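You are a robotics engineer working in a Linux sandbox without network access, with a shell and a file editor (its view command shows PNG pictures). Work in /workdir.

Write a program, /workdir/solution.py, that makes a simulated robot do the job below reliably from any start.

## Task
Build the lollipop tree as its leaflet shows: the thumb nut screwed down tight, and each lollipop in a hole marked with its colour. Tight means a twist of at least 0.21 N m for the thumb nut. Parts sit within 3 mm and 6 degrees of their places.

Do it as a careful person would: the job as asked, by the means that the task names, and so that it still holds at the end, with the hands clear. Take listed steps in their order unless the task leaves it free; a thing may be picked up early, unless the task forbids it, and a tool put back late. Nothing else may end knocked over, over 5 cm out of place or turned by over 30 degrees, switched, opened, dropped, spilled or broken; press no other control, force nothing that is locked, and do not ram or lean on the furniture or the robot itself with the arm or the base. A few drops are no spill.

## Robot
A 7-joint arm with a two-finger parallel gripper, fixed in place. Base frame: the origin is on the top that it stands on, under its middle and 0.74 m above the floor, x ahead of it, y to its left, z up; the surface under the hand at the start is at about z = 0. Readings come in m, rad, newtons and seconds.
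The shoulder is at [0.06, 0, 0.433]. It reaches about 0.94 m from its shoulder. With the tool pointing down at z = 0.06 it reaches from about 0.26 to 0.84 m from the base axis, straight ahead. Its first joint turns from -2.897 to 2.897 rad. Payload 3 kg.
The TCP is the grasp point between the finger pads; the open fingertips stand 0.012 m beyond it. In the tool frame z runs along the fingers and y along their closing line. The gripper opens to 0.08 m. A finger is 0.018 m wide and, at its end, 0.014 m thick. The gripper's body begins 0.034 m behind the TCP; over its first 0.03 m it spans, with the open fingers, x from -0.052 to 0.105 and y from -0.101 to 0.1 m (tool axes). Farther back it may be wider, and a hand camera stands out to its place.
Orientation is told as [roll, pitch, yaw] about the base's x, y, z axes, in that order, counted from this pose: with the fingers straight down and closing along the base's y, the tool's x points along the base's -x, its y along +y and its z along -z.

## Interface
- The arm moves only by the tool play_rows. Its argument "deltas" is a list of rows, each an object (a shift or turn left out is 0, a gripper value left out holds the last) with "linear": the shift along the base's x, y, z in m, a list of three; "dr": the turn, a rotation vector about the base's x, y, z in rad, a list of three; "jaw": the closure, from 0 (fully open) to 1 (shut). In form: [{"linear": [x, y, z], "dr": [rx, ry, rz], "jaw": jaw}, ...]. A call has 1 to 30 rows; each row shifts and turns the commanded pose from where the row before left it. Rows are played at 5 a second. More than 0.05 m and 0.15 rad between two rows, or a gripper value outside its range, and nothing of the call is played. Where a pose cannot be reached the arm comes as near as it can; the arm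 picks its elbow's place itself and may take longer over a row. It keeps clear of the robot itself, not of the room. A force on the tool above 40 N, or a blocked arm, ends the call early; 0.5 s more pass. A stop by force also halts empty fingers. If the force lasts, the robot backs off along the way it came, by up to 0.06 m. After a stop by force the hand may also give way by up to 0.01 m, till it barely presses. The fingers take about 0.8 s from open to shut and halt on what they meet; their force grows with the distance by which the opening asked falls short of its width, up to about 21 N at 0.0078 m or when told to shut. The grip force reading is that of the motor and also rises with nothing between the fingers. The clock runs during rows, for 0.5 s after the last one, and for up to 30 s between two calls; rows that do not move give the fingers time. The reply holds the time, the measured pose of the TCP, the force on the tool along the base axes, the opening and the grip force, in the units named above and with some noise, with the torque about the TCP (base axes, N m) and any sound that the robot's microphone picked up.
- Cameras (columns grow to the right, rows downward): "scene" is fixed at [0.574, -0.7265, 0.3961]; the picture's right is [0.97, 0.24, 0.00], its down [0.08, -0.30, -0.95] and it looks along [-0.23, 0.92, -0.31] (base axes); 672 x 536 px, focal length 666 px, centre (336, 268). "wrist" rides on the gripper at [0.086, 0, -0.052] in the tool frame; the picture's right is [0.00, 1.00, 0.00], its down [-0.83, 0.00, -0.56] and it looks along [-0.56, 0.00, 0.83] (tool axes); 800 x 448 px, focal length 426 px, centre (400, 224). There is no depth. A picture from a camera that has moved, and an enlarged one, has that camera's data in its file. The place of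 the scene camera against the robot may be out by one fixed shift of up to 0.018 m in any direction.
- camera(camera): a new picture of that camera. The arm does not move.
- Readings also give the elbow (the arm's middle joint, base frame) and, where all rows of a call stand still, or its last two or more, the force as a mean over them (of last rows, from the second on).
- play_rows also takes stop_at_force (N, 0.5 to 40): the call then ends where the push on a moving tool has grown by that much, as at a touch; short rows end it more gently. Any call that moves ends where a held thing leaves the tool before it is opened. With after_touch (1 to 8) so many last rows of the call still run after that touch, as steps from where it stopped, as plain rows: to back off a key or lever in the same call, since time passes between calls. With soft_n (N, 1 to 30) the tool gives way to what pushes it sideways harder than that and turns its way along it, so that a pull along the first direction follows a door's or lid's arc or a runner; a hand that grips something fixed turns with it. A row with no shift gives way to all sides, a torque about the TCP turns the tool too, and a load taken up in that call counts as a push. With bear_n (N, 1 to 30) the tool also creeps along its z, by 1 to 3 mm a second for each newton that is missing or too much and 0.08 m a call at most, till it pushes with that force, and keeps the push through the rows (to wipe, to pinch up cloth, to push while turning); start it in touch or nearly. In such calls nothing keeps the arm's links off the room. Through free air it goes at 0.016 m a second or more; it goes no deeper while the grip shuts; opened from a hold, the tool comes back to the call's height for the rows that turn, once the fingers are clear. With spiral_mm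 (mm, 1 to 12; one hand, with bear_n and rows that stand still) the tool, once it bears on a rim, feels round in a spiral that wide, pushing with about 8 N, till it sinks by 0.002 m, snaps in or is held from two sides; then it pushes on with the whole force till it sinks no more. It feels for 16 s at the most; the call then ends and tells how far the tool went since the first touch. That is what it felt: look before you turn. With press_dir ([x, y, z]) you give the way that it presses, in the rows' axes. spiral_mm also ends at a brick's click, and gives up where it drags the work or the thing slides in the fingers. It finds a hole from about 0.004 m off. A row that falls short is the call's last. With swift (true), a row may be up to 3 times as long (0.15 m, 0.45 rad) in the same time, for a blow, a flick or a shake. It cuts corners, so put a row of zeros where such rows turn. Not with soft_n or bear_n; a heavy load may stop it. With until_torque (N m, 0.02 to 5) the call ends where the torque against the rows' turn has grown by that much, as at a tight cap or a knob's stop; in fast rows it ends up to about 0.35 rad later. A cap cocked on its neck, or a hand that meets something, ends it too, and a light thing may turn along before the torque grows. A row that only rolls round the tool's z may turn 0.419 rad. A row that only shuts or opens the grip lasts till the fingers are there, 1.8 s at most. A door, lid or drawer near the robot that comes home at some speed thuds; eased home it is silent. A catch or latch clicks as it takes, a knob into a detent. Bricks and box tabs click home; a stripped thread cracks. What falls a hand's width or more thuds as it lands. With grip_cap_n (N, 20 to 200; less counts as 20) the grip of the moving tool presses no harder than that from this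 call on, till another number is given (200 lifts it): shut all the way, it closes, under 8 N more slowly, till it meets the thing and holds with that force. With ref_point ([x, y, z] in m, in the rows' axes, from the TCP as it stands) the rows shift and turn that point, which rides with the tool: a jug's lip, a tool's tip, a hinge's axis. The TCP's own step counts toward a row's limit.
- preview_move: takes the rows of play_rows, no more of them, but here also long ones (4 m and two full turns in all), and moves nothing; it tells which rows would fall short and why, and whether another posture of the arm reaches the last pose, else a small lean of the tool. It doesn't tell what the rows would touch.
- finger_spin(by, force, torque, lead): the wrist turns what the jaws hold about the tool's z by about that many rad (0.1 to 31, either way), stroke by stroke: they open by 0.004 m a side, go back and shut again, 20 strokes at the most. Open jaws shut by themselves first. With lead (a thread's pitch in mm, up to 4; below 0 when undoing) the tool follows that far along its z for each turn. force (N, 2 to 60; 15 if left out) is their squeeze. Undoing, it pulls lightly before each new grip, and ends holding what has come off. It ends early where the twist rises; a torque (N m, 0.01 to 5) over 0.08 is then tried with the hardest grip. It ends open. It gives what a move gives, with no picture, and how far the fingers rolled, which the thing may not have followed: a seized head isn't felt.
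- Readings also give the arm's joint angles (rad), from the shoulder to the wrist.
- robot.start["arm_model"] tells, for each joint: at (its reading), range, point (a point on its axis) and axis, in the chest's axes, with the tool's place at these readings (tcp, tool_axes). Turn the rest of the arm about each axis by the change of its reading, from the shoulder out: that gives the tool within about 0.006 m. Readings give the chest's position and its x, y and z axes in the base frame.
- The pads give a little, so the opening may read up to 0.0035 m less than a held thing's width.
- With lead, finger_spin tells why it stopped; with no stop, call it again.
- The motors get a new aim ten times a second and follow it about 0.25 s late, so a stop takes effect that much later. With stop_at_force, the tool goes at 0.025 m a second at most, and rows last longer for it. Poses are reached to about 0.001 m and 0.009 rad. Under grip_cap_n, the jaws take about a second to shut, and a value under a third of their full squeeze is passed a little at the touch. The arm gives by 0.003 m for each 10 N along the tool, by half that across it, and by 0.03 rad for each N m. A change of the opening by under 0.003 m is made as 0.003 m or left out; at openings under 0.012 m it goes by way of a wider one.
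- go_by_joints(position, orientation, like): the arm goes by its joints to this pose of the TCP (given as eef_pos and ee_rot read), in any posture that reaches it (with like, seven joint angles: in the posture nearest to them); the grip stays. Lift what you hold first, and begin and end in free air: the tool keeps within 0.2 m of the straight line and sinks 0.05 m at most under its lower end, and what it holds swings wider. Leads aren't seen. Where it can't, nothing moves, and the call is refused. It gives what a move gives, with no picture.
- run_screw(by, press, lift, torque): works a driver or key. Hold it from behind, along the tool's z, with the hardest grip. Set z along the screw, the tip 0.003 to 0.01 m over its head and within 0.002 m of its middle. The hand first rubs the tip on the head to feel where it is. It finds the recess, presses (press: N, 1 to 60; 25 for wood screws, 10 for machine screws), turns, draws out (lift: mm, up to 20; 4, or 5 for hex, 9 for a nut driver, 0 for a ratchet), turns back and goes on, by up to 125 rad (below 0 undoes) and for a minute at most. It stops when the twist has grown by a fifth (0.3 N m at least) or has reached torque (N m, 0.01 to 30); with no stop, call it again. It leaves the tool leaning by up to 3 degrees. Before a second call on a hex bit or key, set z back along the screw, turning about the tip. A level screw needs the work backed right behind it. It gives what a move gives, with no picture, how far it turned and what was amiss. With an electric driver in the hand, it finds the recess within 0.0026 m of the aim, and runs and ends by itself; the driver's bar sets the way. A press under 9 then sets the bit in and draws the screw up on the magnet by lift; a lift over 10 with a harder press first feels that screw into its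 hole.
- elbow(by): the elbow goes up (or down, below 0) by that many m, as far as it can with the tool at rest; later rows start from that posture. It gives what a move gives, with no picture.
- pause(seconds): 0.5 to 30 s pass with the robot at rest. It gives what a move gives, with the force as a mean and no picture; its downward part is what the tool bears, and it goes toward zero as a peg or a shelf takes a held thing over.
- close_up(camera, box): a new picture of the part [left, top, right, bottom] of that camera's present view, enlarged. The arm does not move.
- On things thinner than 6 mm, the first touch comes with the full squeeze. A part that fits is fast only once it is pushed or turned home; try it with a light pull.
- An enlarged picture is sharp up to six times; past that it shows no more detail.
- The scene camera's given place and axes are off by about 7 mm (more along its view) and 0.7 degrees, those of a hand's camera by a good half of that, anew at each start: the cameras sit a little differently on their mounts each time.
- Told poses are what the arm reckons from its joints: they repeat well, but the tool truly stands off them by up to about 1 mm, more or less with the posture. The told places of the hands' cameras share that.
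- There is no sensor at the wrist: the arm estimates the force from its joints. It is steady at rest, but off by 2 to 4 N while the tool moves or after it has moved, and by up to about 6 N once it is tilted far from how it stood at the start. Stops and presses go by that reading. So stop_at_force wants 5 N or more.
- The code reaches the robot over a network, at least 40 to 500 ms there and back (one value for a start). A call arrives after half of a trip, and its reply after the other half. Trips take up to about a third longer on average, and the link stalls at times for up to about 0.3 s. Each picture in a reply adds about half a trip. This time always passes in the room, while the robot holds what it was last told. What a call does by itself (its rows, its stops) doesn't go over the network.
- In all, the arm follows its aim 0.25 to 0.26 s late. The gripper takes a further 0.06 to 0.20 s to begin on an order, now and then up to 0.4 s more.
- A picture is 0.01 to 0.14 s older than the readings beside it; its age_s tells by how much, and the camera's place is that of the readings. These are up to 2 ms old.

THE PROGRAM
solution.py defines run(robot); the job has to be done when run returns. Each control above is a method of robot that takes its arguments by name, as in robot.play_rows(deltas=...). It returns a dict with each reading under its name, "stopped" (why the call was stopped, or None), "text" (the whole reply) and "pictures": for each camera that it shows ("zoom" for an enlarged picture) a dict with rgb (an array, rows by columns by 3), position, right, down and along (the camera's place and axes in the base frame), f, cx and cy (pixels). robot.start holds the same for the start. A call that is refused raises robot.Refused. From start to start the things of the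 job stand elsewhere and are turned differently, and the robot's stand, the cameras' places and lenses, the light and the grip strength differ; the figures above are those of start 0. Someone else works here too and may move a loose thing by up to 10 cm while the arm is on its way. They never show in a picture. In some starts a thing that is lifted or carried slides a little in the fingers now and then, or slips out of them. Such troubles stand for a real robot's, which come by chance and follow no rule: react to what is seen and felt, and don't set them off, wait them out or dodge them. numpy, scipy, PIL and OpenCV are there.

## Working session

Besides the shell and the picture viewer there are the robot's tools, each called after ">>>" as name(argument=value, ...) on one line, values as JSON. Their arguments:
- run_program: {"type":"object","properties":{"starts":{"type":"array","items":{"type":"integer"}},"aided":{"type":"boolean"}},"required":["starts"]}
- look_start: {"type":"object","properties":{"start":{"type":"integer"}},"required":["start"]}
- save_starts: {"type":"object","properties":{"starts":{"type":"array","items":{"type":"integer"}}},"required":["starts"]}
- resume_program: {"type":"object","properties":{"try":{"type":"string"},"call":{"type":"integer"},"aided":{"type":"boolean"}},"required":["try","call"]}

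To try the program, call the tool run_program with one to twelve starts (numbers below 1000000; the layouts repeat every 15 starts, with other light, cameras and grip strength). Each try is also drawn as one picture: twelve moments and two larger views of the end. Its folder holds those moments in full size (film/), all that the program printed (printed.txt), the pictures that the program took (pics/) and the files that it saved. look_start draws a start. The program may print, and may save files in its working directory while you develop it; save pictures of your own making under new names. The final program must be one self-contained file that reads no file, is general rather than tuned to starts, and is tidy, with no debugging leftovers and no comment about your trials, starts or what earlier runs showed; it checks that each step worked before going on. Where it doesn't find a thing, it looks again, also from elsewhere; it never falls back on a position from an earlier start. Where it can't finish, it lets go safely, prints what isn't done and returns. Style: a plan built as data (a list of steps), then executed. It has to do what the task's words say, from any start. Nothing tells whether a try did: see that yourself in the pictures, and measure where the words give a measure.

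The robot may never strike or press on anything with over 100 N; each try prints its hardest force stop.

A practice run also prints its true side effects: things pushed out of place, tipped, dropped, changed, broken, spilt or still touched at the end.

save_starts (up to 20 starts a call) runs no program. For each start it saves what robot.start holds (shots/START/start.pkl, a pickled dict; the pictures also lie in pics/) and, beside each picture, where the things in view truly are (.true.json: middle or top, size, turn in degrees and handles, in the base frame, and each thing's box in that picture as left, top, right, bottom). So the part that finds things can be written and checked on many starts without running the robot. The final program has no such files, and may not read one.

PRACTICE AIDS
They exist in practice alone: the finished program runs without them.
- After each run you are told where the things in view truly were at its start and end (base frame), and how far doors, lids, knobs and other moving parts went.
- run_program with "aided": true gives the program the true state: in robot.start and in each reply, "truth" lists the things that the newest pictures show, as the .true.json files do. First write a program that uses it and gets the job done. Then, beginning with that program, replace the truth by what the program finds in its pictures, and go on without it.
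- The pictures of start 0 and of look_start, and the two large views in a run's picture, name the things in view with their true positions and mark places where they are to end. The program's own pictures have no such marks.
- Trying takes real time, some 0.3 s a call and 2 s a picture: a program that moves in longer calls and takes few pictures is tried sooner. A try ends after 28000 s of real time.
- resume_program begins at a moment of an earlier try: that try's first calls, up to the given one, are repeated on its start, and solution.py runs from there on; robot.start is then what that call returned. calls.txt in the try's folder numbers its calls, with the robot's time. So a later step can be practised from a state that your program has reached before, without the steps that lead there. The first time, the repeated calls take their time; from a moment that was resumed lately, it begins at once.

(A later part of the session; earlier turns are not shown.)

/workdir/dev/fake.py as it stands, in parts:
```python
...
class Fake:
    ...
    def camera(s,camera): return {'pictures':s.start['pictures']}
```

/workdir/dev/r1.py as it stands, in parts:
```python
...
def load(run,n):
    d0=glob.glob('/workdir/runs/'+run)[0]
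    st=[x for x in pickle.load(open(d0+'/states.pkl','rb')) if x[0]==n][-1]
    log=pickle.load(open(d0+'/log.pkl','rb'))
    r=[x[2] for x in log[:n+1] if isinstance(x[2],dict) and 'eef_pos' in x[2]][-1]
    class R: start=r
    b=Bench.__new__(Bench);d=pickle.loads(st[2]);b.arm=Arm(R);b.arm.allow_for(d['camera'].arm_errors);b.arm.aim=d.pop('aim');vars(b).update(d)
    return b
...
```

>>> run_program(starts=[150,151,152,153,154,155])

```text
start 150: the program ran to its end; ended at 1233 s after 604 calls; force stops 0; side effects: none; picture: runs/050_start150/film.png
truly, at the start (base frame, m): lollipop tree foot middle [0.272, 0.173, 0.079], turned -45.0 degrees; large tier middle [0.064, 0.315, 0.03], turned -45.0 degrees; small tier middle [0.203, -0.059, 0.025], turned -157.0 degrees; red lollipop middle [0.632, -0.08, 0.008], turned 28.0 degrees; yellow lollipop middle [0.344, 0.286, 0.008], turned -159.0 degrees; red lollipop middle [0.345, -0.156, 0.008], turned -81.0 degrees; yellow lollipop middle [0.51, -0.15, 0.008], turned 44.0 degrees; red lollipop middle [0.394, 0.211, 0.008], turned 43.0 degrees; yellow lollipop middle [0.489, 0.144, 0.008], turned 15.0 degrees; red lollipop middle [0.177, 0.521, 0.008], turned -8.0 degrees; yellow lollipop middle [0.349, -0.064, 0.008], turned 78.0 degrees; green lollipop middle [0.677, 0.106, 0.008], turned -80.0 degrees; green lollipop middle [0.442, -0.105, 0.008], turned -7.0 degrees; green lollipop middle [0.56, 0.087, 0.008], turned 175.0 degrees; green lollipop middle [0.484, 0.208, 0.011], turned -75.0 degrees; thumb nut middle [0.262, 0.029, 0.013], turned 29.0 degrees
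truly, at the end (base frame, m): lollipop tree foot middle [0.372, 0.181, 0.079], turned -59.0 degrees; large tier middle [0.372, 0.182, 0.065], turned -149.0 degrees; small tier middle [0.372, 0.182, 0.12], turned 121.0 degrees; red lollipop middle [0.441, 0.22, 0.085], turned -23.0 degrees; yellow lollipop middle [0.392, 0.259, 0.085], turned 109.0 degrees; red lollipop middle [0.414, 0.114, 0.085], turned -45.0 degrees; yellow lollipop middle [0.448, 0.16, 0.085], turned -60.0 degrees; red lollipop middle [0.334, 0.25, 0.085], turned 90.0 degrees; yellow lollipop middle [0.297, 0.202, 0.085], turned 157.0 degrees; red lollipop middle [0.305, 0.14, 0.085], turned -91.0 degrees; yellow lollipop middle [0.354, 0.105, 0.085], turned -98.0 degrees; green lollipop middle [0.384, 0.218, 0.145], turned 82.0 degrees; green lollipop middle [0.364, 0.147, 0.145], turned -90.0 degrees; green lollipop middle [0.408, 0.172, 0.145], turned 0.0 degrees; green lollipop middle [0.335, 0.194, 0.145], turned 105.0 degrees; thumb nut middle [0.372, 0.181, 0.158], turned 76.0 degrees
the thumb nut screwed down: the arm was stopped on its way; looking again
The tree is built.

start 151: the program ran to its end; ended at 1153 s after 579 calls; force stops 0; side effects: none; picture: runs/050_start151/film.png
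truly, at the start (base frame, m): lollipop tree foot middle [0.224, -0.268, 0.079], turned -80.0 degrees; large tier middle [0.24, -0.068, 0.03], turned -96.0 degrees; small tier middle [0.037, -0.453, 0.025], turned -178.0 degrees; red lollipop middle [0.245, -0.441, 0.008], turned -35.0 degrees; yellow lollipop middle [0.422, 0.085, 0.008], turned 103.0 degrees; red lollipop middle [0.399, -0.356, 0.008], turned -11.0 degrees; yellow lollipop middle [0.112, -0.628, 0.009], turned -14.0 degrees; red lollipop middle [0.391, -0.222, 0.008], turned 94.0 degrees; yellow lollipop middle [0.424, -0.617, 0.008], turned -67.0 degrees; red lollipop middle [0.509, 0.051, 0.008], turned 54.0 degrees; yellow lollipop middle [0.241, -0.716, 0.008], turned -111.0 degrees; green lollipop middle [0.182, -0.548, 0.008], turned -48.0 degrees; green lollipop middle [0.507, -0.523, 0.009], turned 12.0 degrees; green lollipop middle [0.248, -0.336, 0.008], turned 87.0 degrees; green lollipop middle [0.287, 0.086, 0.009], turned 158.0 degrees; thumb nut middle [0.187, -0.433, 0.013], turned 22.0 degrees
truly, at the end (base frame, m): lollipop tree foot middle [0.279, -0.324, 0.079], turned -80.0 degrees; large tier middle [0.28, -0.324, 0.065], turned -170.0 degrees; small tier middle [0.279, -0.324, 0.12], turned -170.0 degrees; red lollipop middle [0.266, -0.251, 0.085], turned -76.0 degrees; yellow lollipop middle [0.325, -0.259, 0.085], turned 29.0 degrees; red lollipop middle [0.355, -0.308, 0.085], turned 44.0 degrees; yellow lollipop middle [0.344, -0.37, 0.085], turned -52.0 degrees; red lollipop middle [0.202, -0.338, 0.085], turned -135.0 degrees; yellow lollipop middle [0.215, -0.279, 0.085], turned 180.0 degrees; red lollipop middle [0.295, -0.402, 0.085], turned -112.0 degrees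; yellow lollipop middle [0.235, -0.39, 0.085], turned -127.0 degrees; green lollipop middle [0.303, -0.291, 0.145], turned 23.0 degrees; green lollipop middle [0.256, -0.357, 0.145], turned -103.0 degrees; green lollipop middle [0.248, -0.304, 0.145], turned 157.0 degrees; green lollipop middle [0.309, -0.344, 0.145], turned -62.0 degrees; thumb nut middle [0.279, -0.324, 0.158], turned 180.0 degrees
room round the foot: the red lollipop is not where it was; looking again
The tree is built.

start 152: the program ran to its end; ended at 1062 s after 499 calls; force stops 0; side effects: none; picture: runs/050_start152/film.png
truly, at the start (base frame, m): lollipop tree foot middle [0.282, -0.206, 0.079], turned -92.0 degrees; large tier middle [0.243, 0.0, 0.03], turned -86.0 degrees; small tier middle [0.068, -0.19, 0.025], turned 150.0 degrees; red lollipop middle [0.491, -0.568, 0.008], turned -101.0 degrees; yellow lollipop middle [0.376, 0.187, 0.009], turned 62.0 degrees; red lollipop middle [0.05, -0.489, 0.008], turned -78.0 degrees; yellow lollipop middle [0.124, -0.342, 0.008], turned -39.0 degrees; red lollipop middle [0.312, -0.316, 0.008], turned 49.0 degrees; yellow lollipop middle [0.19, -0.341, 0.008], turned -47.0 degrees; red lollipop middle [0.447, 0.073, 0.008], turned 36.0 degrees; yellow lollipop middle [0.35, -0.66, 0.008], turned 179.0 degrees; green lollipop middle [0.177, -0.473, 0.008], turned 24.0 degrees; green lollipop middle [0.259, -0.402, 0.009], turned 52.0 degrees; green lollipop middle [0.431, -0.444, 0.009], turned -83.0 degrees; green lollipop middle [0.416, -0.219, 0.009], turned 146.0 degrees; thumb nut middle [0.022, -0.323, 0.013], turned 121.0 degrees
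truly, at the end (base frame, m): lollipop tree foot middle [0.303, -0.282, 0.079], turned -107.0 degrees; large tier middle [0.303, -0.281, 0.065], turned -107.0 degrees; small tier middle [0.303, -0.281, 0.12], turned 163.0 degrees; red lollipop middle [0.279, -0.353, 0.085], turned -113.0 degrees; yellow lollipop middle [0.372, -0.243, 0.085], turned 53.0 degrees; red lollipop middle [0.227, -0.258, 0.085], turned 173.0 degrees; yellow lollipop middle [0.235, -0.317, 0.085], turned -157.0 degrees; red lollipop middle [0.325, -0.209, 0.085], turned 75.0 degrees; yellow lollipop middle [0.265, -0.212, 0.085], turned 112.0 degrees; red lollipop middle [0.377, -0.306, 0.085], turned -52.0 degrees; yellow lollipop middle [0.338, -0.347, 0.085], turned -67.0 degrees; green lollipop middle [0.318, -0.316, 0.145], turned -83.0 degrees; green lollipop middle [0.268, -0.301, 0.145], turned -92.0 degrees; green lollipop middle [0.339, -0.263, 0.145], turned 23.0 degrees; green lollipop middle [0.286, -0.246, 0.145], turned -44.0 degrees; thumb nut middle [0.303, -0.282, 0.158], turned 176.0 degrees
The tree is built.

start 153: the program ran to its end; ended at 1195 s after 552 calls; force stops 0; side effects: none; picture: runs/050_start153/film.png
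truly, at the start (base frame, m): lollipop tree foot middle [0.317, -0.159, 0.079], turned 35.0 degrees; large tier middle [0.244, 0.176, 0.03], turned -45.0 degrees; small tier middle [0.506, -0.278, 0.025], turned -118.0 degrees; red lollipop middle [0.513, -0.049, 0.009], turned -94.0 degrees; yellow lollipop middle [0.17, 0.371, 0.009], turned -104.0 degrees; red lollipop middle [0.526, 0.156, 0.008], turned 68.0 degrees; yellow lollipop middle [0.622, 0.021, 0.008], turned 74.0 degrees; red lollipop middle [0.374, 0.079, 0.008], turned -24.0 degrees; yellow lollipop middle [0.781, -0.092, 0.008], turned -177.0 degrees; red lollipop middle [0.422, 0.032, 0.008], turned 112.0 degrees; yellow lollipop middle [0.432, -0.051, 0.008], turned -95.0 degrees; green lollipop middle [0.79, -0.205, 0.008], turned -163.0 degrees; green lollipop middle [0.495, 0.111, 0.008], turned 34.0 degrees; green lollipop middle [0.681, -0.259, 0.008], turned -28.0 degrees; green lollipop middle [0.487, 0.007, 0.008], turned 57.0 degrees; thumb nut middle [0.271, -0.028, 0.013], turned 75.0 degrees
truly, at the end (base frame, m): lollipop tree foot middle [0.437, -0.159, 0.079], turned 36.0 degrees; large tier middle [0.437, -0.16, 0.065], turned -54.0 degrees; small tier middle [0.437, -0.159, 0.12], turned -54.0 degrees; red lollipop middle [0.372, -0.204, 0.085], turned -105.0 degrees; yellow lollipop middle [0.448, -0.082, 0.085], turned 97.0 degrees; red lollipop middle [0.484, -0.224, 0.085], turned -60.0 degrees; yellow lollipop middle [0.515, -0.172, 0.085], turned -45.0 degrees; red lollipop middle [0.391, -0.095, 0.085], turned -179.0 degrees; yellow lollipop middle [0.424, -0.234, 0.085], turned -68.0 degrees; red lollipop middle [0.499, -0.117, 0.085], turned -79.0 degrees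; yellow lollipop middle [0.362, -0.146, 0.085], turned -150.0 degrees; green lollipop middle [0.476, -0.167, 0.145], turned 0.0 degrees; green lollipop middle [0.433, -0.195, 0.145], turned -37.0 degrees; green lollipop middle [0.397, -0.153, 0.145], turned -164.0 degrees; green lollipop middle [0.444, -0.123, 0.145], turned -22.0 degrees; thumb nut middle [0.437, -0.159, 0.158], turned 31.0 degrees
room round the foot: the red lollipop is not where it was; looking again
The tree is built.

start 154: the program ran to its end; ended at 1210 s after 583 calls; force stops 0; side effects: none; picture: runs/050_start154/film.png
truly, at the start (base frame, m): lollipop tree foot middle [0.385, -0.06, 0.079], turned -135.0 degrees; large tier middle [0.476, 0.154, 0.03], turned -144.0 degrees; small tier middle [0.217, -0.083, 0.025], turned -134.0 degrees; red lollipop middle [0.339, -0.16, 0.008], turned -109.0 degrees; yellow lollipop middle [0.834, -0.035, 0.008], turned -150.0 degrees; red lollipop middle [0.089, -0.371, 0.009], turned -42.0 degrees; yellow lollipop middle [0.51, -0.188, 0.008], turned 69.0 degrees; yellow lollipop middle [0.523, -0.109, 0.008], turned 56.0 degrees; red lollipop middle [0.762, -0.048, 0.008], turned 137.0 degrees; yellow lollipop middle [0.422, -0.224, 0.008], turned -148.0 degrees; green lollipop middle [0.045, -0.165, 0.009], turned -161.0 degrees; green lollipop middle [0.126, -0.217, 0.008], turned -48.0 degrees; green lollipop middle [0.658, -0.032, 0.008], turned -7.0 degrees; thumb nut middle [0.391, -0.482, 0.013], turned -132.0 degrees; lollipop tree leaflet middle [0.6, -0.275, 0.133], turned -135.0 degrees; wide lollipop block middle [0.251, -0.279, 0.014], turned -135.0 degrees
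truly, at the end (base frame, m): lollipop tree foot middle [0.436, -0.032, 0.079], turned -139.0 degrees; large tier middle [0.436, -0.032, 0.065], turned -49.0 degrees; small tier middle [0.436, -0.032, 0.12], turned -139.0 degrees; red lollipop middle [0.385, 0.028, 0.085], turned 98.0 degrees; yellow lollipop middle [0.357, -0.027, 0.085], turned 75.0 degrees; red lollipop middle [0.497, 0.018, 0.085], turned -159.0 degrees; yellow lollipop middle [0.431, -0.108, 0.085], turned -71.0 degrees; red lollipop middle [0.377, -0.085, 0.085], turned -126.0 degrees; yellow lollipop middle [0.441, 0.048, 0.085], turned 90.0 degrees; red lollipop middle [0.488, -0.092, 0.085], turned -83.0 degrees; yellow lollipop middle [0.516, -0.038, 0.085], turned -8.0 degrees; green lollipop middle [0.475, -0.037, 0.145], turned 63.0 degrees; green lollipop middle [0.437, 0.005, 0.145], turned 9.0 degrees; green lollipop middle [0.434, -0.072, 0.145], turned -52.0 degrees; green lollipop middle [0.4, -0.031, 0.145], turned -53.0 degrees; thumb nut middle [0.436, -0.032, 0.158], turned -47.0 degrees
green lollipop 4 in its hole: the green lollipop is not where it was; looking again
The tree is built.

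start 155: the program ran to its end; ended at 1033 s after 485 calls; force stops 0; side effects: none; picture: runs/050_start155/film.png
truly, at the start (base frame, m): lollipop tree foot middle [0.455, 0.004, 0.079], turned 127.0 degrees; large tier middle [0.246, 0.094, 0.03], turned -33.0 degrees; small tier middle [0.468, -0.397, 0.025], turned -68.0 degrees; red lollipop middle [0.869, -0.178, 0.008], turned -26.0 degrees; yellow lollipop middle [0.539, 0.083, 0.008], turned -64.0 degrees; red lollipop middle [0.649, -0.034, 0.008], turned 47.0 degrees; yellow lollipop middle [0.354, -0.241, 0.008], turned -53.0 degrees; red lollipop middle [0.311, -0.127, 0.008], turned -120.0 degrees; yellow lollipop middle [0.802, -0.264, 0.008], turned 10.0 degrees; red lollipop middle [0.183, 0.355, 0.008], turned 176.0 degrees; yellow lollipop middle [0.503, -0.098, 0.008], turned 65.0 degrees; green lollipop middle [0.794, -0.168, 0.008], turned -44.0 degrees; green lollipop middle [0.581, -0.337, 0.008], turned -84.0 degrees; green lollipop middle [0.726, -0.098, 0.009], turned 12.0 degrees; green lollipop middle [0.377, 0.358, 0.009], turned -106.0 degrees; thumb nut middle [0.495, -0.265, 0.013], turned 17.0 degrees
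truly, at the end (base frame, m): lollipop tree foot middle [0.455, 0.004, 0.079], turned 128.0 degrees; large tier middle [0.455, 0.004, 0.065], turned -142.0 degrees; small tier middle [0.455, 0.004, 0.12], turned -142.0 degrees; red lollipop middle [0.405, 0.066, 0.085], turned 98.0 degrees; yellow lollipop middle [0.38, 0.014, 0.085], turned -172.0 degrees; red lollipop middle [0.501, -0.058, 0.085], turned -75.0 degrees; yellow lollipop middle [0.446, -0.072, 0.085], turned -128.0 degrees; red lollipop middle [0.517, 0.054, 0.085], turned -31.0 degrees; yellow lollipop middle [0.529, -0.006, 0.085], turned -68.0 degrees; red lollipop middle [0.393, -0.045, 0.085], turned -135.0 degrees; yellow lollipop middle [0.465, 0.082, 0.085], turned 119.0 degrees; green lollipop middle [0.458, 0.043, 0.145], turned 103.0 degrees; green lollipop middle [0.419, 0.008, 0.145], turned 112.0 degrees; green lollipop middle [0.449, -0.035, 0.145], turned -114.0 degrees; green lollipop middle [0.493, 0.0, 0.145], turned 87.0 degrees; thumb nut middle [0.455, 0.004, 0.158], turned -149.0 degrees
green lollipop 4 in its hole: the green lollipop is not where it was; looking again
The tree is built.
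```

View /workdir/runs/050_start150/film.png

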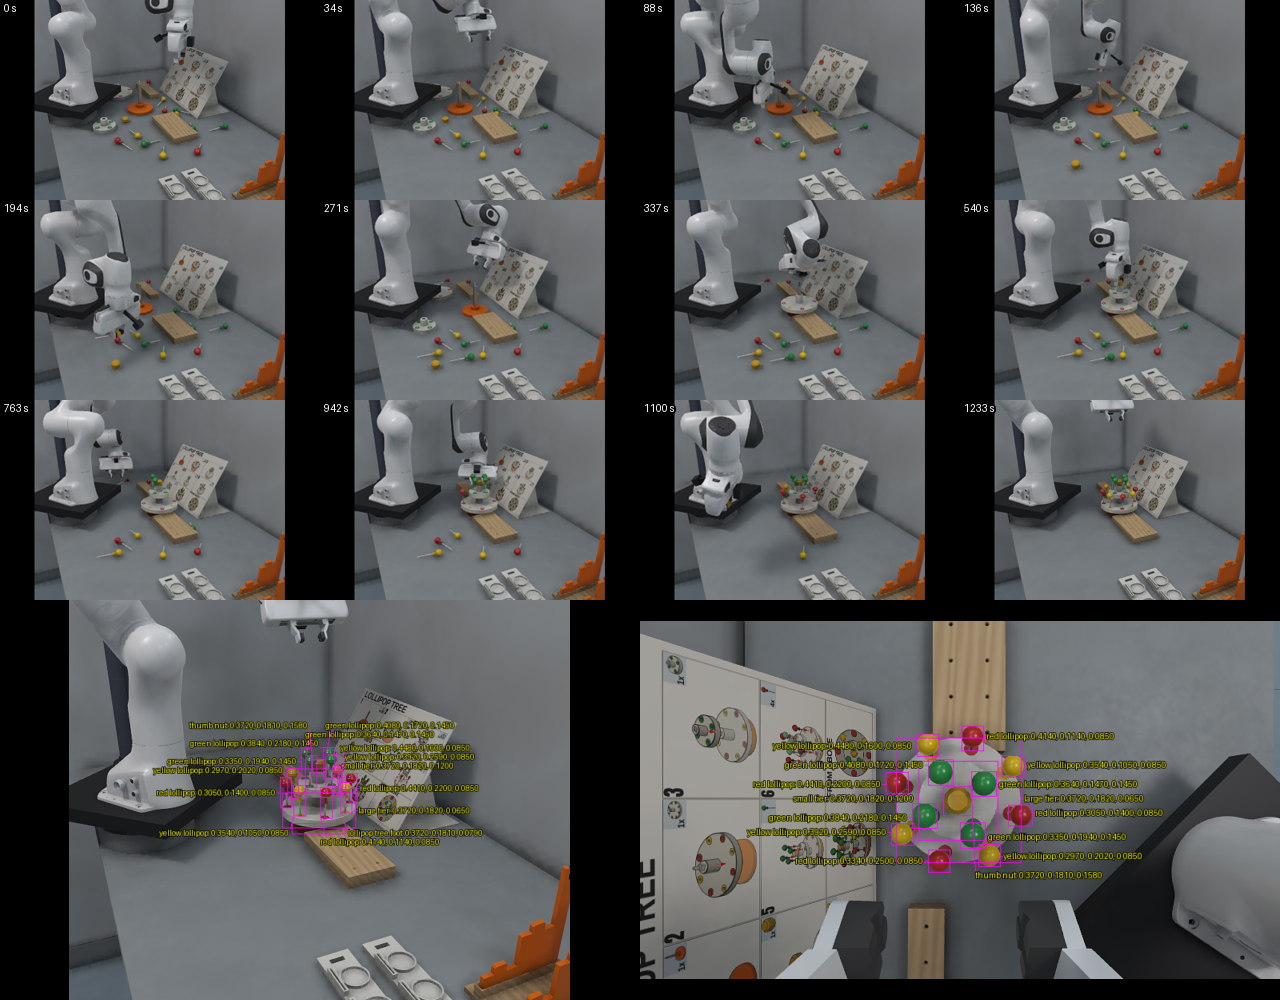

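```bash
cd /workdir/runs/050_start150 && ls && cat printed.txt | head -20; grep -n -i -E "stopp|thud|crack|left the" calls.txt | cut -c1-260 | head -30; head -5 calls.txt | cut -c1-300
```

```text
calls.txt
film
film.png
pics
printed.txt
solution.py
the thumb nut screwed down: the arm was stopped on its way; looking again
The tree is built.
1 1.4 s play_rows
2 3.4 s go_by_joints
3 5.4 s go_by_joints
4 5.5 s camera
5 8.1 s go_by_joints
```

```bash
cd /workdir && grep -n "stopped on its way" solution.py; sed -n '/^class Arm/,/^def /p' solution.py | head -260
```

```text
646:                    raise Trouble("the arm was stopped on its way")
2228:            raise Trouble("the hand was stopped on its way out")
class ArmErrors:
    """What has to be added to told heights to count them from the table, and to told joint angles."""
    level: float = 0.0
    zeros: np.ndarray = field(default_factory=lambda: np.zeros(7))

    def corrected(self, place, axes, q):
        """Where something on the hand truly is that is told to be at a pose."""
        (told, true), (told_axes, true_axes) = tool_pose(np.array([q, q + self.zeros]))
        turn = true_axes @ told_axes.T
        return true + turn @ (place - told) + self.level * UP, turn @ axes


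class Arm:
    """The robot, with its readings and its commanded pose kept track of and corrected for its errors."""

    def __init__(self, robot):
        self.robot, self.reading = robot, Reading.of(robot.start)
        self.allow_for(ArmErrors())

    def allow_for(self, errors):
        self.errors = errors
        self.note(self.reading)
        self.aim = self.place, self.axes

    def note(self, reading):
        self.reading, self.q, self.gap = reading, reading.q + self.errors.zeros, reading.gap
        self.place, self.axes = self.errors.corrected(reading.place, reading.axes, reading.q)

    def call(self, control, **arguments):
        try:
            reply = getattr(self.robot, control)(**arguments)
        except self.robot.Refused as refusal:
            raise Trouble(f"{control} was refused: {refusal}") from None
        if "eef_pos" in reply:
            self.note(Reading.of(reply))
        return reply

    def play(self, rows, **options):
        """Plays rows, and tells whether they were cut short."""
        reply = self.call("play_rows", deltas=rows, **options)
        for row in rows:
            self.aim = self.aim[0] + row.get("linear", 0), turned(row.get("dr", (0, 0, 0))) @ self.aim[1]
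        cut = reply["stopped"] is not None or "out of reach" in reply["text"]
        if cut or "bear_n" in options:
            self.aim = self.place, self.axes
        return cut

    def move(self, places, axes=None, step=0.025, **options):
        """Straight legs through the places, turning on the first; tells whether they were cut short."""
        rows, turn = [], np.zeros(3) if axes is None else turn_between(self.aim[1], axes)
        for shift in np.diff(np.vstack([self.aim[0], places]), axis=0):
            count = int(max(norm(shift) / step, norm(turn) / 0.1)) + 1
            rows += [{"linear": floats(shift / count), "dr": floats(turn / count)}] * count
            turn = np.zeros(3)
        return any(self.play(rows[k:k + 30], **options) for k in range(0, len(rows), 30))

    def grip(self, gap):
        self.play([{"jaw": float(np.clip(1 - gap / OPEN_GAP, 0, 1))}])

    def go(self, start, goal):
        """A straight move of the joints, made in shorter legs where a long one is refused."""
        length, told = np.abs(goal - start).max(), goal - self.errors.zeros
        place, axes = tool_pose(told)
        aim = self.errors.corrected(place, axes, told)
        if length < 1.4:
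            try:
                reply = self.call("go_by_joints", position=floats(place), like=floats(told),
                                  orientation=floats(Rotation.from_matrix(axes @ DOWN).as_euler("xyz")))
            except Trouble:
                if length < 0.3:
                    if self.move(*aim):
                        raise
                    return
            else:
                if reply["stopped"] is not None:
                    self.aim = self.place, self.axes
                    raise Trouble("the arm was stopped on its way")
                self.aim = aim
                return
        for leg in pairwise(np.linspace(start, goal, max(2, int(length / 1.2) + 1) + 1)):
            self.go(*leg)


# ---------------------------------------------------------------- pictures

COLOURS = {  # range of hue in degrees, range of saturation
    "red": (-20, 10, 0.4, 1), "orange": (11, 28, 0.4, 1), "wood": (26, 39, 0.22, 0.52), "amber": (34, 43, 0.45, 1),
    "yellow": (37, 64, 0.52, 1), "green": (100, 165, 0.32, 1), "any orange": (5, 32, 0.2, 1),
}
TINTS = {  # directions in the logarithms of red, green and blue
    "red tint": (0.82, -0.41, -0.41), "yellow tint": (0.5, 0.31, -0.81), "green tint": (-0.66, 0.75, -0.09),
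    "shade": (-0.58, -0.58, -0.58),
}


def lookup(image, pixels):
```

```bash
cd /workdir/runs/050_start150 && awk '$2>330 && $2<640' calls.txt | awk '{printf "%s:%s:%s ", $1,$2,$4}'; echo; ls pics | head -200 | tr '\n' ' '
```

```text
177:330.9:play_rows 178:331.0:camera 179:332.6:go_by_joints 180:334.7:go_by_joints 181:336.7:go_by_joints 182:336.8:camera 183:339.2:play_rows 184:343.8:play_rows 185:345.0:play_rows 186:346.4:play_rows 187:346.5:camera 188:347.7:play_rows 189:349.0:go_by_joints 190:351.4:go_by_joints 191:351.5:camera 192:354.9:play_rows 193:356.2:play_rows 194:357.8:play_rows 195:360.1:go_by_joints 196:362.1:go_by_joints 197:364.3:go_by_joints 198:366.7:go_by_joints 199:366.8:camera 200:368.9:go_by_joints 201:370.9:go_by_joints 202:371.0:camera 203:373.1:go_by_joints 204:373.2:camera 205:374.9:go_by_joints 206:376.9:go_by_joints 207:378.9:go_by_joints 208:379.0:camera 209:381.0:go_by_joints 210:383.0:go_by_joints 211:383.1:camera 212:385.4:go_by_joints 213:385.5:camera 214:391.1:go_by_joints 215:391.2:camera 216:391.4:close_up 217:393.4:go_by_joints 218:395.3:go_by_joints 219:395.4:camera 220:395.6:close_up 221:398.3:go_by_joints 222:398.4:camera 223:398.5:close_up 224:400.4:play_rows 225:402.2:go_by_joints 226:404.0:go_by_joints 227:404.1:camera 228:407.5:play_rows 229:409.1:play_rows 230:410.8:play_rows 231:412.5:go_by_joints 232:413.9:go_by_joints 233:413.9:camera 234:415.6:play_rows 235:417.8:play_rows 236:418.6:play_rows 237:419.4:play_rows 238:474.8:finger_spin 239:476.1:play_rows 240:479.9:play_rows 241:483.8:play_rows 242:539.6:finger_spin 243:540.6:play_rows 244:544.4:play_rows 245:548.3:play_rows 246:577.3:finger_spin 247:578.3:play_rows 248:581.5:play_rows 249:584.7:play_rows 250:597.9:finger_spin 251:599.2:play_rows 252:600.2:play_rows 253:601.2:play_rows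 254:615.3:finger_spin 255:616.3:play_rows 256:617.3:play_rows 257:618.3:play_rows 258:632.5:finger_spin 259:633.5:play_rows 260:634.5:play_rows 261:635.5:play_rows 
000_scene.json 000_scene.png 000_wrist.json 000_wrist.png 005_wrist.json 005_wrist.png 007_wrist.json 007_wrist.png 010_wrist.json 010_wrist.png 012_wrist.json 012_wrist.png 015_wrist.json 015_wrist.png 023_wrist.json 023_wrist.png 026_wrist.json 026_wrist.png 029_wrist.json 029_wrist.png 031_wrist.json 031_wrist.png 035_wrist.json 035_wrist.png 037_wrist.json 037_wrist.png 040_wrist.json 040_wrist.png 041_zoom.json 041_zoom.png 043_wrist.json 043_wrist.png 044_zoom.json 044_zoom.png 048_wrist.json 048_wrist.png 049_zoom.json 049_zoom.png 056_wrist.json 056_wrist.png 067_wrist.json 067_wrist.png 072_wrist.json 072_wrist.png 073_zoom.json 073_zoom.png 077_wrist.json 077_wrist.png 078_zoom.json 078_zoom.png 080_wrist.json 080_wrist.png 081_zoom.json 081_zoom.png 086_wrist.json 086_wrist.png 098_wrist.json 098_wrist.png 103_wrist.json 103_wrist.png 115_wrist.json 115_wrist.png 121_wrist.json 121_wrist.png 130_wrist.json 130_wrist.png 135_wrist.json 135_wrist.png 145_wrist.json 145_wrist.png 150_wrist.json 150_wrist.png 151_zoom.json 151_zoom.png 156_wrist.json 156_wrist.png 167_wrist.json 167_wrist.png 168_zoom.json 168_zoom.png 173_wrist.json 173_wrist.png 183_wrist.json 183_wrist.png 184_zoom.json 184_zoom.png 188_wrist.json 188_wrist.png 193_wrist.json 193_wrist.png 196_wrist.json 196_wrist.png 203_wrist.json 203_wrist.png 207_wrist.json 207_wrist.png 211_wrist.json 211_wrist.png 216_wrist.json 216_wrist.png 221_wrist.json 221_wrist.png 225_wrist.json 225_wrist.png 234_wrist.json 234_wrist.png 237_wrist.json 237_wrist.png 239_wrist.json 239_wrist.png 244_wrist.json 244_wrist.png 247_wrist.json 247_wrist.png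 249_wrist.json 249_wrist.png 251_wrist.json 251_wrist.png 252_zoom.json 252_zoom.png 256_wrist.json 256_wrist.png 257_zoom.json 257_zoom.png 259_wrist.json 259_wrist.png 260_zoom.json 260_zoom.png 264_wrist.json 264_wrist.png 270_wrist.json 270_wrist.png 308_wrist.json 308_wrist.png 312_wrist.json 312_wrist.png 316_wrist.json 316_wrist.png 321_wrist.json 321_wrist.png 323_wrist.json 323_wrist.png 337_wrist.json 337_wrist.png 342_wrist.json 342_wrist.png 346_wrist.json 346_wrist.png 353_wrist.json 353_wrist.png 355_wrist.json 355_wrist.png 363_wrist.json 363_wrist.png 369_wrist.json 369_wrist.png 380_wrist.json 380_wrist.png 384_wrist.json 384_wrist.png 388_wrist.json 388_wrist.png 393_wrist.json 393_wrist.png 395_wrist.json 395_wrist.png 400_wrist.json 400_wrist.png 405_wrist.json 405_wrist.png 416_wrist.json 416_wrist.png 422_wrist.json 422_wrist.png 426_wrist.json 426_wrist.png 430_wrist.json 430_wrist.png 433_wrist.json 433_wrist.png 438_wrist.json 438_wrist.png 443_wrist.json 443_wrist.png 447_wrist.json 447_wrist.png 452_wrist.json 452_wrist.png 454_wrist.json 454_wrist.png 463_wrist.json 463_wrist.png 470_wrist.json 470_wrist.png 474_wrist.json 474_wrist.png 480_wrist.json 480_wrist.png 482_wrist.json 482_wrist.png 
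```

```bash
cd /workdir && cp solution.py dev/good_050.py && cat > solution.py <<'EOF'
import numpy as np
def run(robot):
    for k, v in robot.start.items():
        if k not in ("pictures", "arm_model"):
            print(k, ":", v)
    robot.camera(camera="scene")
    robot.camera(camera="wrist")
EOF
sed -n 186,215p runs/050_start150/calls.txt
```

```text
186 346.4 s play_rows
187 346.5 s camera
188 347.7 s play_rows
189 349.0 s go_by_joints
190 351.4 s go_by_joints
191 351.5 s camera
192 354.9 s play_rows
193 356.2 s play_rows
194 357.8 s play_rows
195 360.1 s go_by_joints
196 362.1 s go_by_joints
197 364.3 s go_by_joints
198 366.7 s go_by_joints
199 366.8 s camera
200 368.9 s go_by_joints
201 370.9 s go_by_joints
202 371.0 s camera
203 373.1 s go_by_joints
204 373.2 s camera
205 374.9 s go_by_joints
206 376.9 s go_by_joints
207 378.9 s go_by_joints
208 379.0 s camera
209 381.0 s go_by_joints
210 383.0 s go_by_joints
211 383.1 s camera
212 385.4 s go_by_joints
213 385.5 s camera
214 391.1 s go_by_joints
215 391.2 s camera
```

>>> resume_program(try="050_start150", call=198)

```text
start 150: the program ran to its end; ended at 367 s after 2 calls; force stops 0; side effects: none; picture: runs/051_start150/film.png
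truly, at the start (base frame, m): lollipop tree foot middle [0.272, 0.173, 0.079], turned -45.0 degrees; large tier middle [0.064, 0.315, 0.03], turned -45.0 degrees; small tier middle [0.203, -0.059, 0.025], turned -157.0 degrees; red lollipop middle [0.632, -0.08, 0.008], turned 28.0 degrees; yellow lollipop middle [0.344, 0.286, 0.008], turned -159.0 degrees; red lollipop middle [0.345, -0.156, 0.008], turned -81.0 degrees; yellow lollipop middle [0.51, -0.15, 0.008], turned 44.0 degrees; red lollipop middle [0.394, 0.211, 0.008], turned 43.0 degrees; yellow lollipop middle [0.489, 0.144, 0.008], turned 15.0 degrees; red lollipop middle [0.177, 0.521, 0.008], turned -8.0 degrees; yellow lollipop middle [0.349, -0.064, 0.008], turned 78.0 degrees; green lollipop middle [0.677, 0.106, 0.008], turned -80.0 degrees; green lollipop middle [0.442, -0.105, 0.008], turned -7.0 degrees; green lollipop middle [0.56, 0.087, 0.008], turned 175.0 degrees; green lollipop middle [0.484, 0.208, 0.011], turned -75.0 degrees; thumb nut middle [0.262, 0.029, 0.013], turned 29.0 degrees
truly, at the end (base frame, m): lollipop tree foot middle [0.372, 0.181, 0.079], turned -60.0 degrees; large tier middle [0.373, 0.182, 0.065], turned -150.0 degrees; small tier middle [0.372, 0.182, 0.12], turned 120.0 degrees; red lollipop middle [0.632, -0.08, 0.008], turned 28.0 degrees; red lollipop middle [0.345, -0.156, 0.008], turned -81.0 degrees; yellow lollipop middle [0.51, -0.15, 0.008], turned 44.0 degrees; red lollipop middle [0.012, 0.506, 0.009], turned 179.0 degrees; yellow lollipop middle [0.329, -0.237, 0.008], turned -89.0 degrees; red lollipop middle [0.177, 0.521, 0.008], turned -8.0 degrees; yellow lollipop middle [0.349, -0.064, 0.008], turned 78.0 degrees; green lollipop middle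 [0.677, 0.106, 0.008], turned -80.0 degrees; green lollipop middle [0.442, -0.105, 0.008], turned -7.0 degrees; green lollipop middle [0.56, 0.087, 0.008], turned 175.0 degrees; green lollipop middle [0.452, -0.22, 0.009], turned 148.0 degrees; thumb nut middle [0.47, 0.061, 0.041], turned 106.0 degrees; wide lollipop block middle [0.491, 0.039, 0.014], turned -45.0 degrees
stopped : None
text : clock: 366.7
eef_pos: [0.6036, 0.0544, 0.3492]
ee_rot: [0.002, 0.592, 2.36]
ft_force: [1.6, 1.1, 1.3]
moment: [0.29, 0.02, -0.08]
finger_gap: 0.0
grip_force: 19.2
joint angles: [0.101, 0.016, 0.063, 2.363, -0.93, 0.604, -1.45]
elbow: [0.146, 0.0139, 0.748]
chest position: [0.0001, 0.0001, 0.433]
chest axes: [[1.0, 0.0, 0.0], [0.0, 1.0, 0.0], [0.0, 0.0, 1.0]]
clock : 366.7
eef_pos : [0.6036, 0.0544, 0.3492]
ee_rot : [0.002, 0.592, 2.36]
ft_force : [1.6, 1.1, 1.3]
moment : [0.29, 0.02, -0.08]
finger_gap : 0.0
grip_force : 19.2
joint angles : [0.101, 0.016, 0.063, 2.363, -0.93, 0.604, -1.45]
elbow : [0.146, 0.0139, 0.748]
chest position : [0.0001, 0.0001, 0.433]
chest axes : [[1.0, 0.0, 0.0], [0.0, 1.0, 0.0], [0.0, 0.0, 1.0]]
```

>>> resume_program(try="050_start150", call=196)

```text
start 150: the program ran to its end; ended at 362 s after 2 calls; force stops 0; side effects: lol knob is still touched; picture: runs/052_start150/film.png
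truly, at the start (base frame, m): lollipop tree foot middle [0.272, 0.173, 0.079], turned -45.0 degrees; large tier middle [0.064, 0.315, 0.03], turned -45.0 degrees; small tier middle [0.203, -0.059, 0.025], turned -157.0 degrees; red lollipop middle [0.632, -0.08, 0.008], turned 28.0 degrees; yellow lollipop middle [0.344, 0.286, 0.008], turned -159.0 degrees; red lollipop middle [0.345, -0.156, 0.008], turned -81.0 degrees; yellow lollipop middle [0.51, -0.15, 0.008], turned 44.0 degrees; red lollipop middle [0.394, 0.211, 0.008], turned 43.0 degrees; yellow lollipop middle [0.489, 0.144, 0.008], turned 15.0 degrees; red lollipop middle [0.177, 0.521, 0.008], turned -8.0 degrees; yellow lollipop middle [0.349, -0.064, 0.008], turned 78.0 degrees; green lollipop middle [0.677, 0.106, 0.008], turned -80.0 degrees; green lollipop middle [0.442, -0.105, 0.008], turned -7.0 degrees; green lollipop middle [0.56, 0.087, 0.008], turned 175.0 degrees; green lollipop middle [0.484, 0.208, 0.011], turned -75.0 degrees; thumb nut middle [0.262, 0.029, 0.013], turned 29.0 degrees
truly, at the end (base frame, m): lollipop tree foot middle [0.372, 0.181, 0.079], turned -60.0 degrees; large tier middle [0.373, 0.182, 0.065], turned -150.0 degrees; small tier middle [0.372, 0.182, 0.12], turned 120.0 degrees; red lollipop middle [0.632, -0.08, 0.008], turned 28.0 degrees; red lollipop middle [0.345, -0.156, 0.008], turned -81.0 degrees; yellow lollipop middle [0.51, -0.15, 0.008], turned 44.0 degrees; red lollipop middle [0.012, 0.506, 0.009], turned 179.0 degrees; yellow lollipop middle [0.329, -0.237, 0.008], turned -89.0 degrees; yellow lollipop middle [0.349, -0.064, 0.008], turned 78.0 degrees; green lollipop middle [0.677, 0.106, 0.008], turned -80.0 degrees; green lollipop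 middle [0.442, -0.105, 0.008], turned -7.0 degrees; green lollipop middle [0.56, 0.087, 0.008], turned 175.0 degrees; green lollipop middle [0.452, -0.22, 0.009], turned 148.0 degrees; thumb nut middle [0.48, -0.053, 0.17], turned 35.0 degrees; wide lollipop block middle [0.491, 0.039, 0.014], turned -45.0 degrees; jar shelf middle [0.725, -0.322, 0.009], turned -45.0 degrees
stopped : None
text : clock: 362.1
eef_pos: [0.479, -0.0535, 0.1749]
ee_rot: [0.004, -0.036, 0.354]
ft_force: [2.2, 1.3, 1.6]
moment: [0.1, -0.03, -0.08]
finger_gap: 0.0301
grip_force: 26.3
joint angles: [-0.18, 0.202, 0.052, 2.663, 0.045, 0.244, -0.529]
elbow: [0.202, -0.0221, 0.726]
chest position: [0.0001, 0.0001, 0.433]
chest axes: [[1.0, 0.0001, 0.0], [-0.0001, 1.0, 0.0], [0.0, 0.0, 1.0]]
clock : 362.1
eef_pos : [0.479, -0.0535, 0.1749]
ee_rot : [0.004, -0.036, 0.354]
ft_force : [2.2, 1.3, 1.6]
moment : [0.1, -0.03, -0.08]
finger_gap : 0.0301
grip_force : 26.3
joint angles : [-0.18, 0.202, 0.052, 2.663, 0.045, 0.244, -0.529]
elbow : [0.202, -0.0221, 0.726]
chest position : [0.0001, 0.0001, 0.433]
chest axes : [[1.0, 0.0001, 0.0], [-0.0001, 1.0, 0.0], [0.0, 0.0, 1.0]]
```

>>> resume_program(try="050_start150", call=197)

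```text
start 150: the program ran to its end; ended at 365 s after 2 calls; force stops 0; side effects: lol knob is still touched; picture: runs/053_start150/film.png
truly, at the start (base frame, m): lollipop tree foot middle [0.272, 0.173, 0.079], turned -45.0 degrees; large tier middle [0.064, 0.315, 0.03], turned -45.0 degrees; small tier middle [0.203, -0.059, 0.025], turned -157.0 degrees; red lollipop middle [0.632, -0.08, 0.008], turned 28.0 degrees; yellow lollipop middle [0.344, 0.286, 0.008], turned -159.0 degrees; red lollipop middle [0.345, -0.156, 0.008], turned -81.0 degrees; yellow lollipop middle [0.51, -0.15, 0.008], turned 44.0 degrees; red lollipop middle [0.394, 0.211, 0.008], turned 43.0 degrees; yellow lollipop middle [0.489, 0.144, 0.008], turned 15.0 degrees; red lollipop middle [0.177, 0.521, 0.008], turned -8.0 degrees; yellow lollipop middle [0.349, -0.064, 0.008], turned 78.0 degrees; green lollipop middle [0.677, 0.106, 0.008], turned -80.0 degrees; green lollipop middle [0.442, -0.105, 0.008], turned -7.0 degrees; green lollipop middle [0.56, 0.087, 0.008], turned 175.0 degrees; green lollipop middle [0.484, 0.208, 0.011], turned -75.0 degrees; thumb nut middle [0.262, 0.029, 0.013], turned 29.0 degrees
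truly, at the end (base frame, m): lollipop tree foot middle [0.372, 0.181, 0.079], turned -60.0 degrees; large tier middle [0.373, 0.182, 0.065], turned -150.0 degrees; small tier middle [0.372, 0.182, 0.12], turned 120.0 degrees; red lollipop middle [0.632, -0.08, 0.008], turned 28.0 degrees; red lollipop middle [0.345, -0.156, 0.008], turned -81.0 degrees; yellow lollipop middle [0.51, -0.15, 0.008], turned 44.0 degrees; red lollipop middle [0.012, 0.506, 0.009], turned 179.0 degrees; yellow lollipop middle [0.329, -0.237, 0.008], turned -89.0 degrees; red lollipop middle [0.177, 0.521, 0.008], turned -8.0 degrees; yellow lollipop middle [0.349, -0.064, 0.008], turned 78.0 degrees; green lollipop middle [0.677, 0.106, 0.008], turned -80.0 degrees; green lollipop middle [0.442, -0.105, 0.008], turned -7.0 degrees; green lollipop middle [0.56, 0.087, 0.008], turned 175.0 degrees; green lollipop middle [0.452, -0.22, 0.009], turned 148.0 degrees; thumb nut middle [0.465, 0.067, 0.204], turned 106.0 degrees; wide lollipop block middle [0.491, 0.039, 0.014], turned -45.0 degrees
stopped : None
text : clock: 364.2
eef_pos: [0.4648, 0.0663, 0.208]
ee_rot: [-0.047, -0.017, 1.585]
ft_force: [1.0, -0.8, 1.0]
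moment: [0.2, -0.06, 0.0]
finger_gap: 0.0301
grip_force: 26.3
joint angles: [0.049, 0.066, 0.11, 2.726, 0.014, 0.3, -1.438]
elbow: [0.162, 0.0139, 0.743]
chest position: [0.0001, 0.0001, 0.433]
chest axes: [[1.0, 0.0, 0.0], [0.0, 1.0, 0.0], [0.0, 0.0, 1.0]]
clock : 364.2
eef_pos : [0.4648, 0.0663, 0.208]
ee_rot : [-0.047, -0.017, 1.585]
ft_force : [1.0, -0.8, 1.0]
moment : [0.2, -0.06, 0.0]
finger_gap : 0.0301
grip_force : 26.3
joint angles : [0.049, 0.066, 0.11, 2.726, 0.014, 0.3, -1.438]
elbow : [0.162, 0.0139, 0.743]
chest position : [0.0001, 0.0001, 0.433]
chest axes : [[1.0, 0.0, 0.0], [0.0, 1.0, 0.0], [0.0, 0.0, 1.0]]
```

```bash
cd /workdir && cp dev/good_050.py solution.py && grep -rn "stopped" src/*.py | cut -c1-200; ls runs/049_*/ | head -20; cat dev/wrapper.py | head -60
```

```text
src/c_robot.py:69:        cut = reply["stopped"] is not None or "out of reach" in reply["text"]
src/c_robot.py:101:                if reply["stopped"] is not None:
src/c_robot.py:103:                    raise Trouble("the arm was stopped on its way")
src/i_hand.py:38:            raise Trouble("the hand was stopped on its way out")
src/i_hand.py:88:    """Goes down to a little below the place or to a touch, and tells how far above the place the tool stopped."""
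src/j_steps.py:167:    return "torque" in (reply["stopped"] or "")
runs/049_start135/:
calls.txt
film
film.png
log.pkl
pics
printed.txt
solution.py
states.pkl

runs/049_start136/:
calls.txt
film
film.png
log.pkl
pics
printed.txt
solution.py
states.pkl

import sys; sys.path.insert(0,'/workdir/dev')
import trace_ as T
def run(robot): T.run(robot,limit=1500)
```

```bash
cd /workdir/dev && cat r1.py | head -30; python3 - <<'EOF'
import pickle,glob,collections,re
c=collections.Counter()
for f in sorted(glob.glob('/workdir/runs/04*/log.pkl')):
    try: L=pickle.load(open(f,'rb'))
    except Exception as e: print(f,e); continue
    for e in L:
        r=None
        if isinstance(e,dict): r=e.get('reply',e); name=e.get('name') or e.get('control')
        else:
            name=e[0]; r=[x for x in e if isinstance(x,dict) and 'stopped' in x]; r=r[0] if r else None
        if r and r.get('stopped'):
            c[(name,re.sub(r'[-\d.]+','#',r['stopped'])[:160])]+=1
for k,v in c.most_common(): print(v,k)
EOF
```

```text
import sys,pickle,glob
sys.path.insert(0,'/workdir/dev')
import main as M
from main import *
import trace_ as T
np.set_printoptions(precision=3,suppress=True,linewidth=200)
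def load(run,n):
    d0=glob.glob('/workdir/runs/'+run)[0]
    st=[x for x in pickle.load(open(d0+'/states.pkl','rb')) if x[0]==n][-1]
    log=pickle.load(open(d0+'/log.pkl','rb'))
    r=[x[2] for x in log[:n+1] if isinstance(x[2],dict) and 'eef_pos' in x[2]][-1]
    class R: start=r
    b=Bench.__new__(Bench);d=pickle.loads(st[2]);b.arm=Arm(R);b.arm.allow_for(d['camera'].arm_errors);b.arm.aim=d.pop('aim');vars(b).update(d)
    return b
if __name__=='__main__':
    b=load('043_start127',109)
    for t in b.things: print(T.show(t))
    print(b.leaflet)
    c=crowding(b);print([T.show(t) for t in c])
    th=c[0]
    things,costs=resting_places(b,th)
    for k in range(6):
        print(things[12*k].place, costs[12*k:12*k+12])
681 ('play_rows', "stopped in row #: the force on the tool changed by as much as was asked; the commanded pose now lies on the row's line, as far along as the tool got")
131 ('finger_spin', 'the twist at the wrist rose to the torque asked for')
12 ('play_rows', 'stopped in row #: it sank and bears again, or is held from two sides; the commanded pose is now the measured one')
5 ('play_rows', 'stopped in row #: the held thing left the tool; the commanded pose is now the measured one')
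2 ('finger_spin', 'the force on the tool passed its limit at # N (the readings are from after the stop); the commanded pose is now the measured one')
1 ('go_by_joints', 'the held thing left the tool; the commanded pose is now the measured one')
```

```bash
cd /workdir && cat src/i_hand.py
```

```text
# ---------------------------------------------------------------- taking and leaving things

EMPTY_GAP = 0.0012


@contextmanager
def trying(bench, visit):
    """Notes the visit as a setback if it ends in trouble, so that another one is chosen next time."""
    try:
        yield
    except Trouble:
        bench.setbacks.append(visit)
        raise


def come_in(bench, way, place, axes, short=0.0):
    """Feels its way in from the end of a way to a pose, or to a little short of it."""
    arm, bench.way_out = bench.arm, place + way.shifts
    goal = place + short * unit(way.shifts[1])
    for _ in range(2):
        corners = bench.way_out[1:1 + present_leg(bench)][::-1]
        if not arm.move(np.vstack([corners, goal]), axes, stop_at_force=8) or norm(arm.place - goal) < 0.003:
            return
    raise Trouble("the hand met something on its way in")


def present_leg(bench):
    away, lengths = norm(bench.way_out - bench.arm.place), norm(np.diff(bench.way_out, axis=0))
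    return int(np.argmin(away[:-1] + away[1:] - lengths))


def withdraw(bench, **options):
    if bench.way_out is not None:
        if bench.arm.move(bench.way_out[1 + present_leg(bench):], step=0.02, **options):
            check_hold(bench)
            raise Trouble("the hand was stopped on its way out")
        bench.way_out = None


def approach(bench, visit):
    """Brings the open fingers round a thing after a last look at it, and returns the thing as seen."""
    bench.arm.grip(visit.gap)
    bench.travel(visit.empty.q)
    seen = bench.look_again(visit.thing, bench.picture())
    come_in(bench, visit.empty, *tool_poses(seen.place, seen.axes, visit.held.place, visit.held.axes))
    return seen


def take(bench, visit):
    with trying(bench, visit):
        arm, seen = bench.arm, approach(bench, visit)
        arm.grip(0)
        if arm.gap < EMPTY_GAP or abs(arm.gap - visit.holds.width) > 0.004:
            arm.grip(visit.gap)
            raise Trouble(f"the fingers did not get the {seen.title}")
        held = seen.seen_from(arm.place, arm.axes)
        bench.held, bench.holds = held.shifted((visit.held.place - held.place) * (0, 1, 0)), visit.holds
        bench.things.remove(visit.thing)
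        bench.way_out = arm.aim[0] + visit.loaded.shifts
        withdraw(bench, **({"stop_at_force": 10} if isinstance(seen, (Tier, Nut)) and bench.on_post(seen) else {}))
        check_hold(bench)


def check_hold(bench):
    if bench.held is not None and bench.arm.gap < max(EMPTY_GAP, bench.holds.width - 0.005):
        raise Trouble(f"the {bench.held.title} slipped in the fingers")


def travel_to(bench, offers, what):
    """Carries the held thing to the start of the way in of the first visit that it can get to, and returns that."""
    for visit in islice(offers, 4):
        with suppress(NoWay):
            bench.travel(visit.loaded.q)
            return visit
    raise NoWay(f"there is no way to {what}")


def carry(bench, offers):
    visit = travel_to(bench, offers, f"fit the {bench.held.title}")
    check_hold(bench)
    bench.held = visit.held
    return visit


def press_down(bench, place, step, force):
    """Goes down to a little below the place or to a touch, and tells how far above the place the tool stopped."""
    arm = bench.arm
    arm.move(at_height(arm.aim[0], place[2] - 0.006), step=step, stop_at_force=force)
    check_hold(bench)
    return arm.place[2] - place[2]


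def let_go(bench, visit, thing):
    bench.arm.grip(visit.gap)
    bench.held = None
    bench.things.append(thing)
    bench.way_out = bench.arm.aim[0] + visit.empty.shifts
    withdraw(bench)


def put_down(bench):
    """Puts the held thing on a free part of the table, and returns it."""
    visit = travel_to(bench, layings(bench, bench.held, bench.holds), f"put the {bench.held.title} down")
    with suppress(Trouble):
        come_in(bench, visit.loaded, visit.place, visit.axes)
    thing = bench.held.moved(visit.place, visit.axes) if isinstance(bench.held, Tier) else visit.thing
    if isinstance(thing, Lollipop):
        thing = replace(thing, place=at_height(thing.place, HEAD_HEIGHT))
    let_go(bench, visit, thing)
    return thing


def shift(bench, visit):
    """Moves a thing to where it is easy to take."""
    take(bench, visit)
    bench.vacated.append(visit.thing.place)
    thing = put_down(bench)
    seen = bench.look_again(thing, bench.picture(), reaches=WIDE)
    thing.place, thing.axes = seen.place, seen.axes
    if isinstance(thing, Nut):
        bench.inspect_nut(thing)


def pick_of_neighbour(bench, things):
    """A visit by which a lollipop that keeps the hand from one of the things can be shifted, or None."""
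    loose = bench.loose(*LOLLIPOP_COLOURS)
    for thing in things:
        visit = pick_for_shifting(bench, thing, bench.room(thing, *loose), 0.001)
        if visit:
            places = visit.place + np.vstack([np.linspace(0, way.shifts[1], 6) for way in (visit.empty, visit.loaded)])
            poses, load = (places, np.broadcast_to(visit.axes, (12, 3, 3))), visit.held.shape().balls
            gaps = {other: min(hand_clearance(other.shape(), *poses, visit.gap).min(),
                               (other.shape().distance(carried(*poses, load[:, :3])) - load[:, 3]).min())
                    for other in loose if other is not thing}
            for other in sorted((other for other in gaps if gaps[other] < 0.02), key=gaps.get):
                pick = pick_for_shifting(bench, other, bench.room(other), 0.0005)
                if pick:
                    return pick
    return None


def make_room_for(bench, things):
    """Shifts one of the things, or a lollipop that is in their way, to where it is easy to take."""
    def pick_of_one(least, *ignored):
        return cheapest(pick_for_shifting(bench, thing, bench.room(thing, *ignored), least) for thing in things)

    shift(bench, need(pick_of_one(0.0015) or pick_of_neighbour(bench, things) or pick_of_one(-0.0005)
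                      or pick_of_one(-0.0005, *bench.loose(*LOLLIPOP_COLOURS)), f"take the {things[0].title}"))


def empty_hand(bench):
    """Backs the hand out and puts down what it holds; what sticks on the post is let go there."""
    arm = bench.arm
    if bench.held is not None and bench.on_post(bench.held.moved(arm.place, arm.axes)):
        try:
            withdraw(bench, stop_at_force=10)
        except Trouble:
            arm.grip(bench.holds.gaps[-1])
            bench.held = None
    with suppress(Trouble):
        withdraw(bench)
    bench.way_out = None
    if bench.held is not None and arm.gap > EMPTY_GAP and not isinstance(bench.held, Foot):
        with suppress(NoWay):
            put_down(bench)
    abandon(bench)


def take_stock(bench):
    """Gets the hand clear and empty, and looks at everything."""
    arm = bench.arm
    empty_hand(bench)
    for rise in (0.16, 0.1, 0.05) if arm.place[2] < 0.2 else ():
        path = track(arm.q, [arm.place + rise * UP], arm.axes)
        gaps = None if path is None else clearance(bench.room(), path, arm.gap)
        if path is not None and gaps.min() > min(gaps[0], 0.01) - 0.001:
            arm.move(arm.aim[0] + rise * UP)
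            break
    bench.survey()
    for nut in bench.named("nut"):
        if not bench.on_post(nut):
            bench.inspect_nut(nut)
    bench.known, bench.checked, bench.post_measured = True, True, False


def abandon(bench):
    """Sets down what is still in the hand, straight below, and lifts the hand clear."""
    arm, held, bench.held = bench.arm, bench.held, None
    if held is not None and arm.gap > EMPTY_GAP:
        arm.move(at_height(arm.aim[0], 0.0), stop_at_force=6)
        arm.grip(bench.holds.gaps[0])
        arm.move(arm.aim[0] + 0.15 * UP)
```

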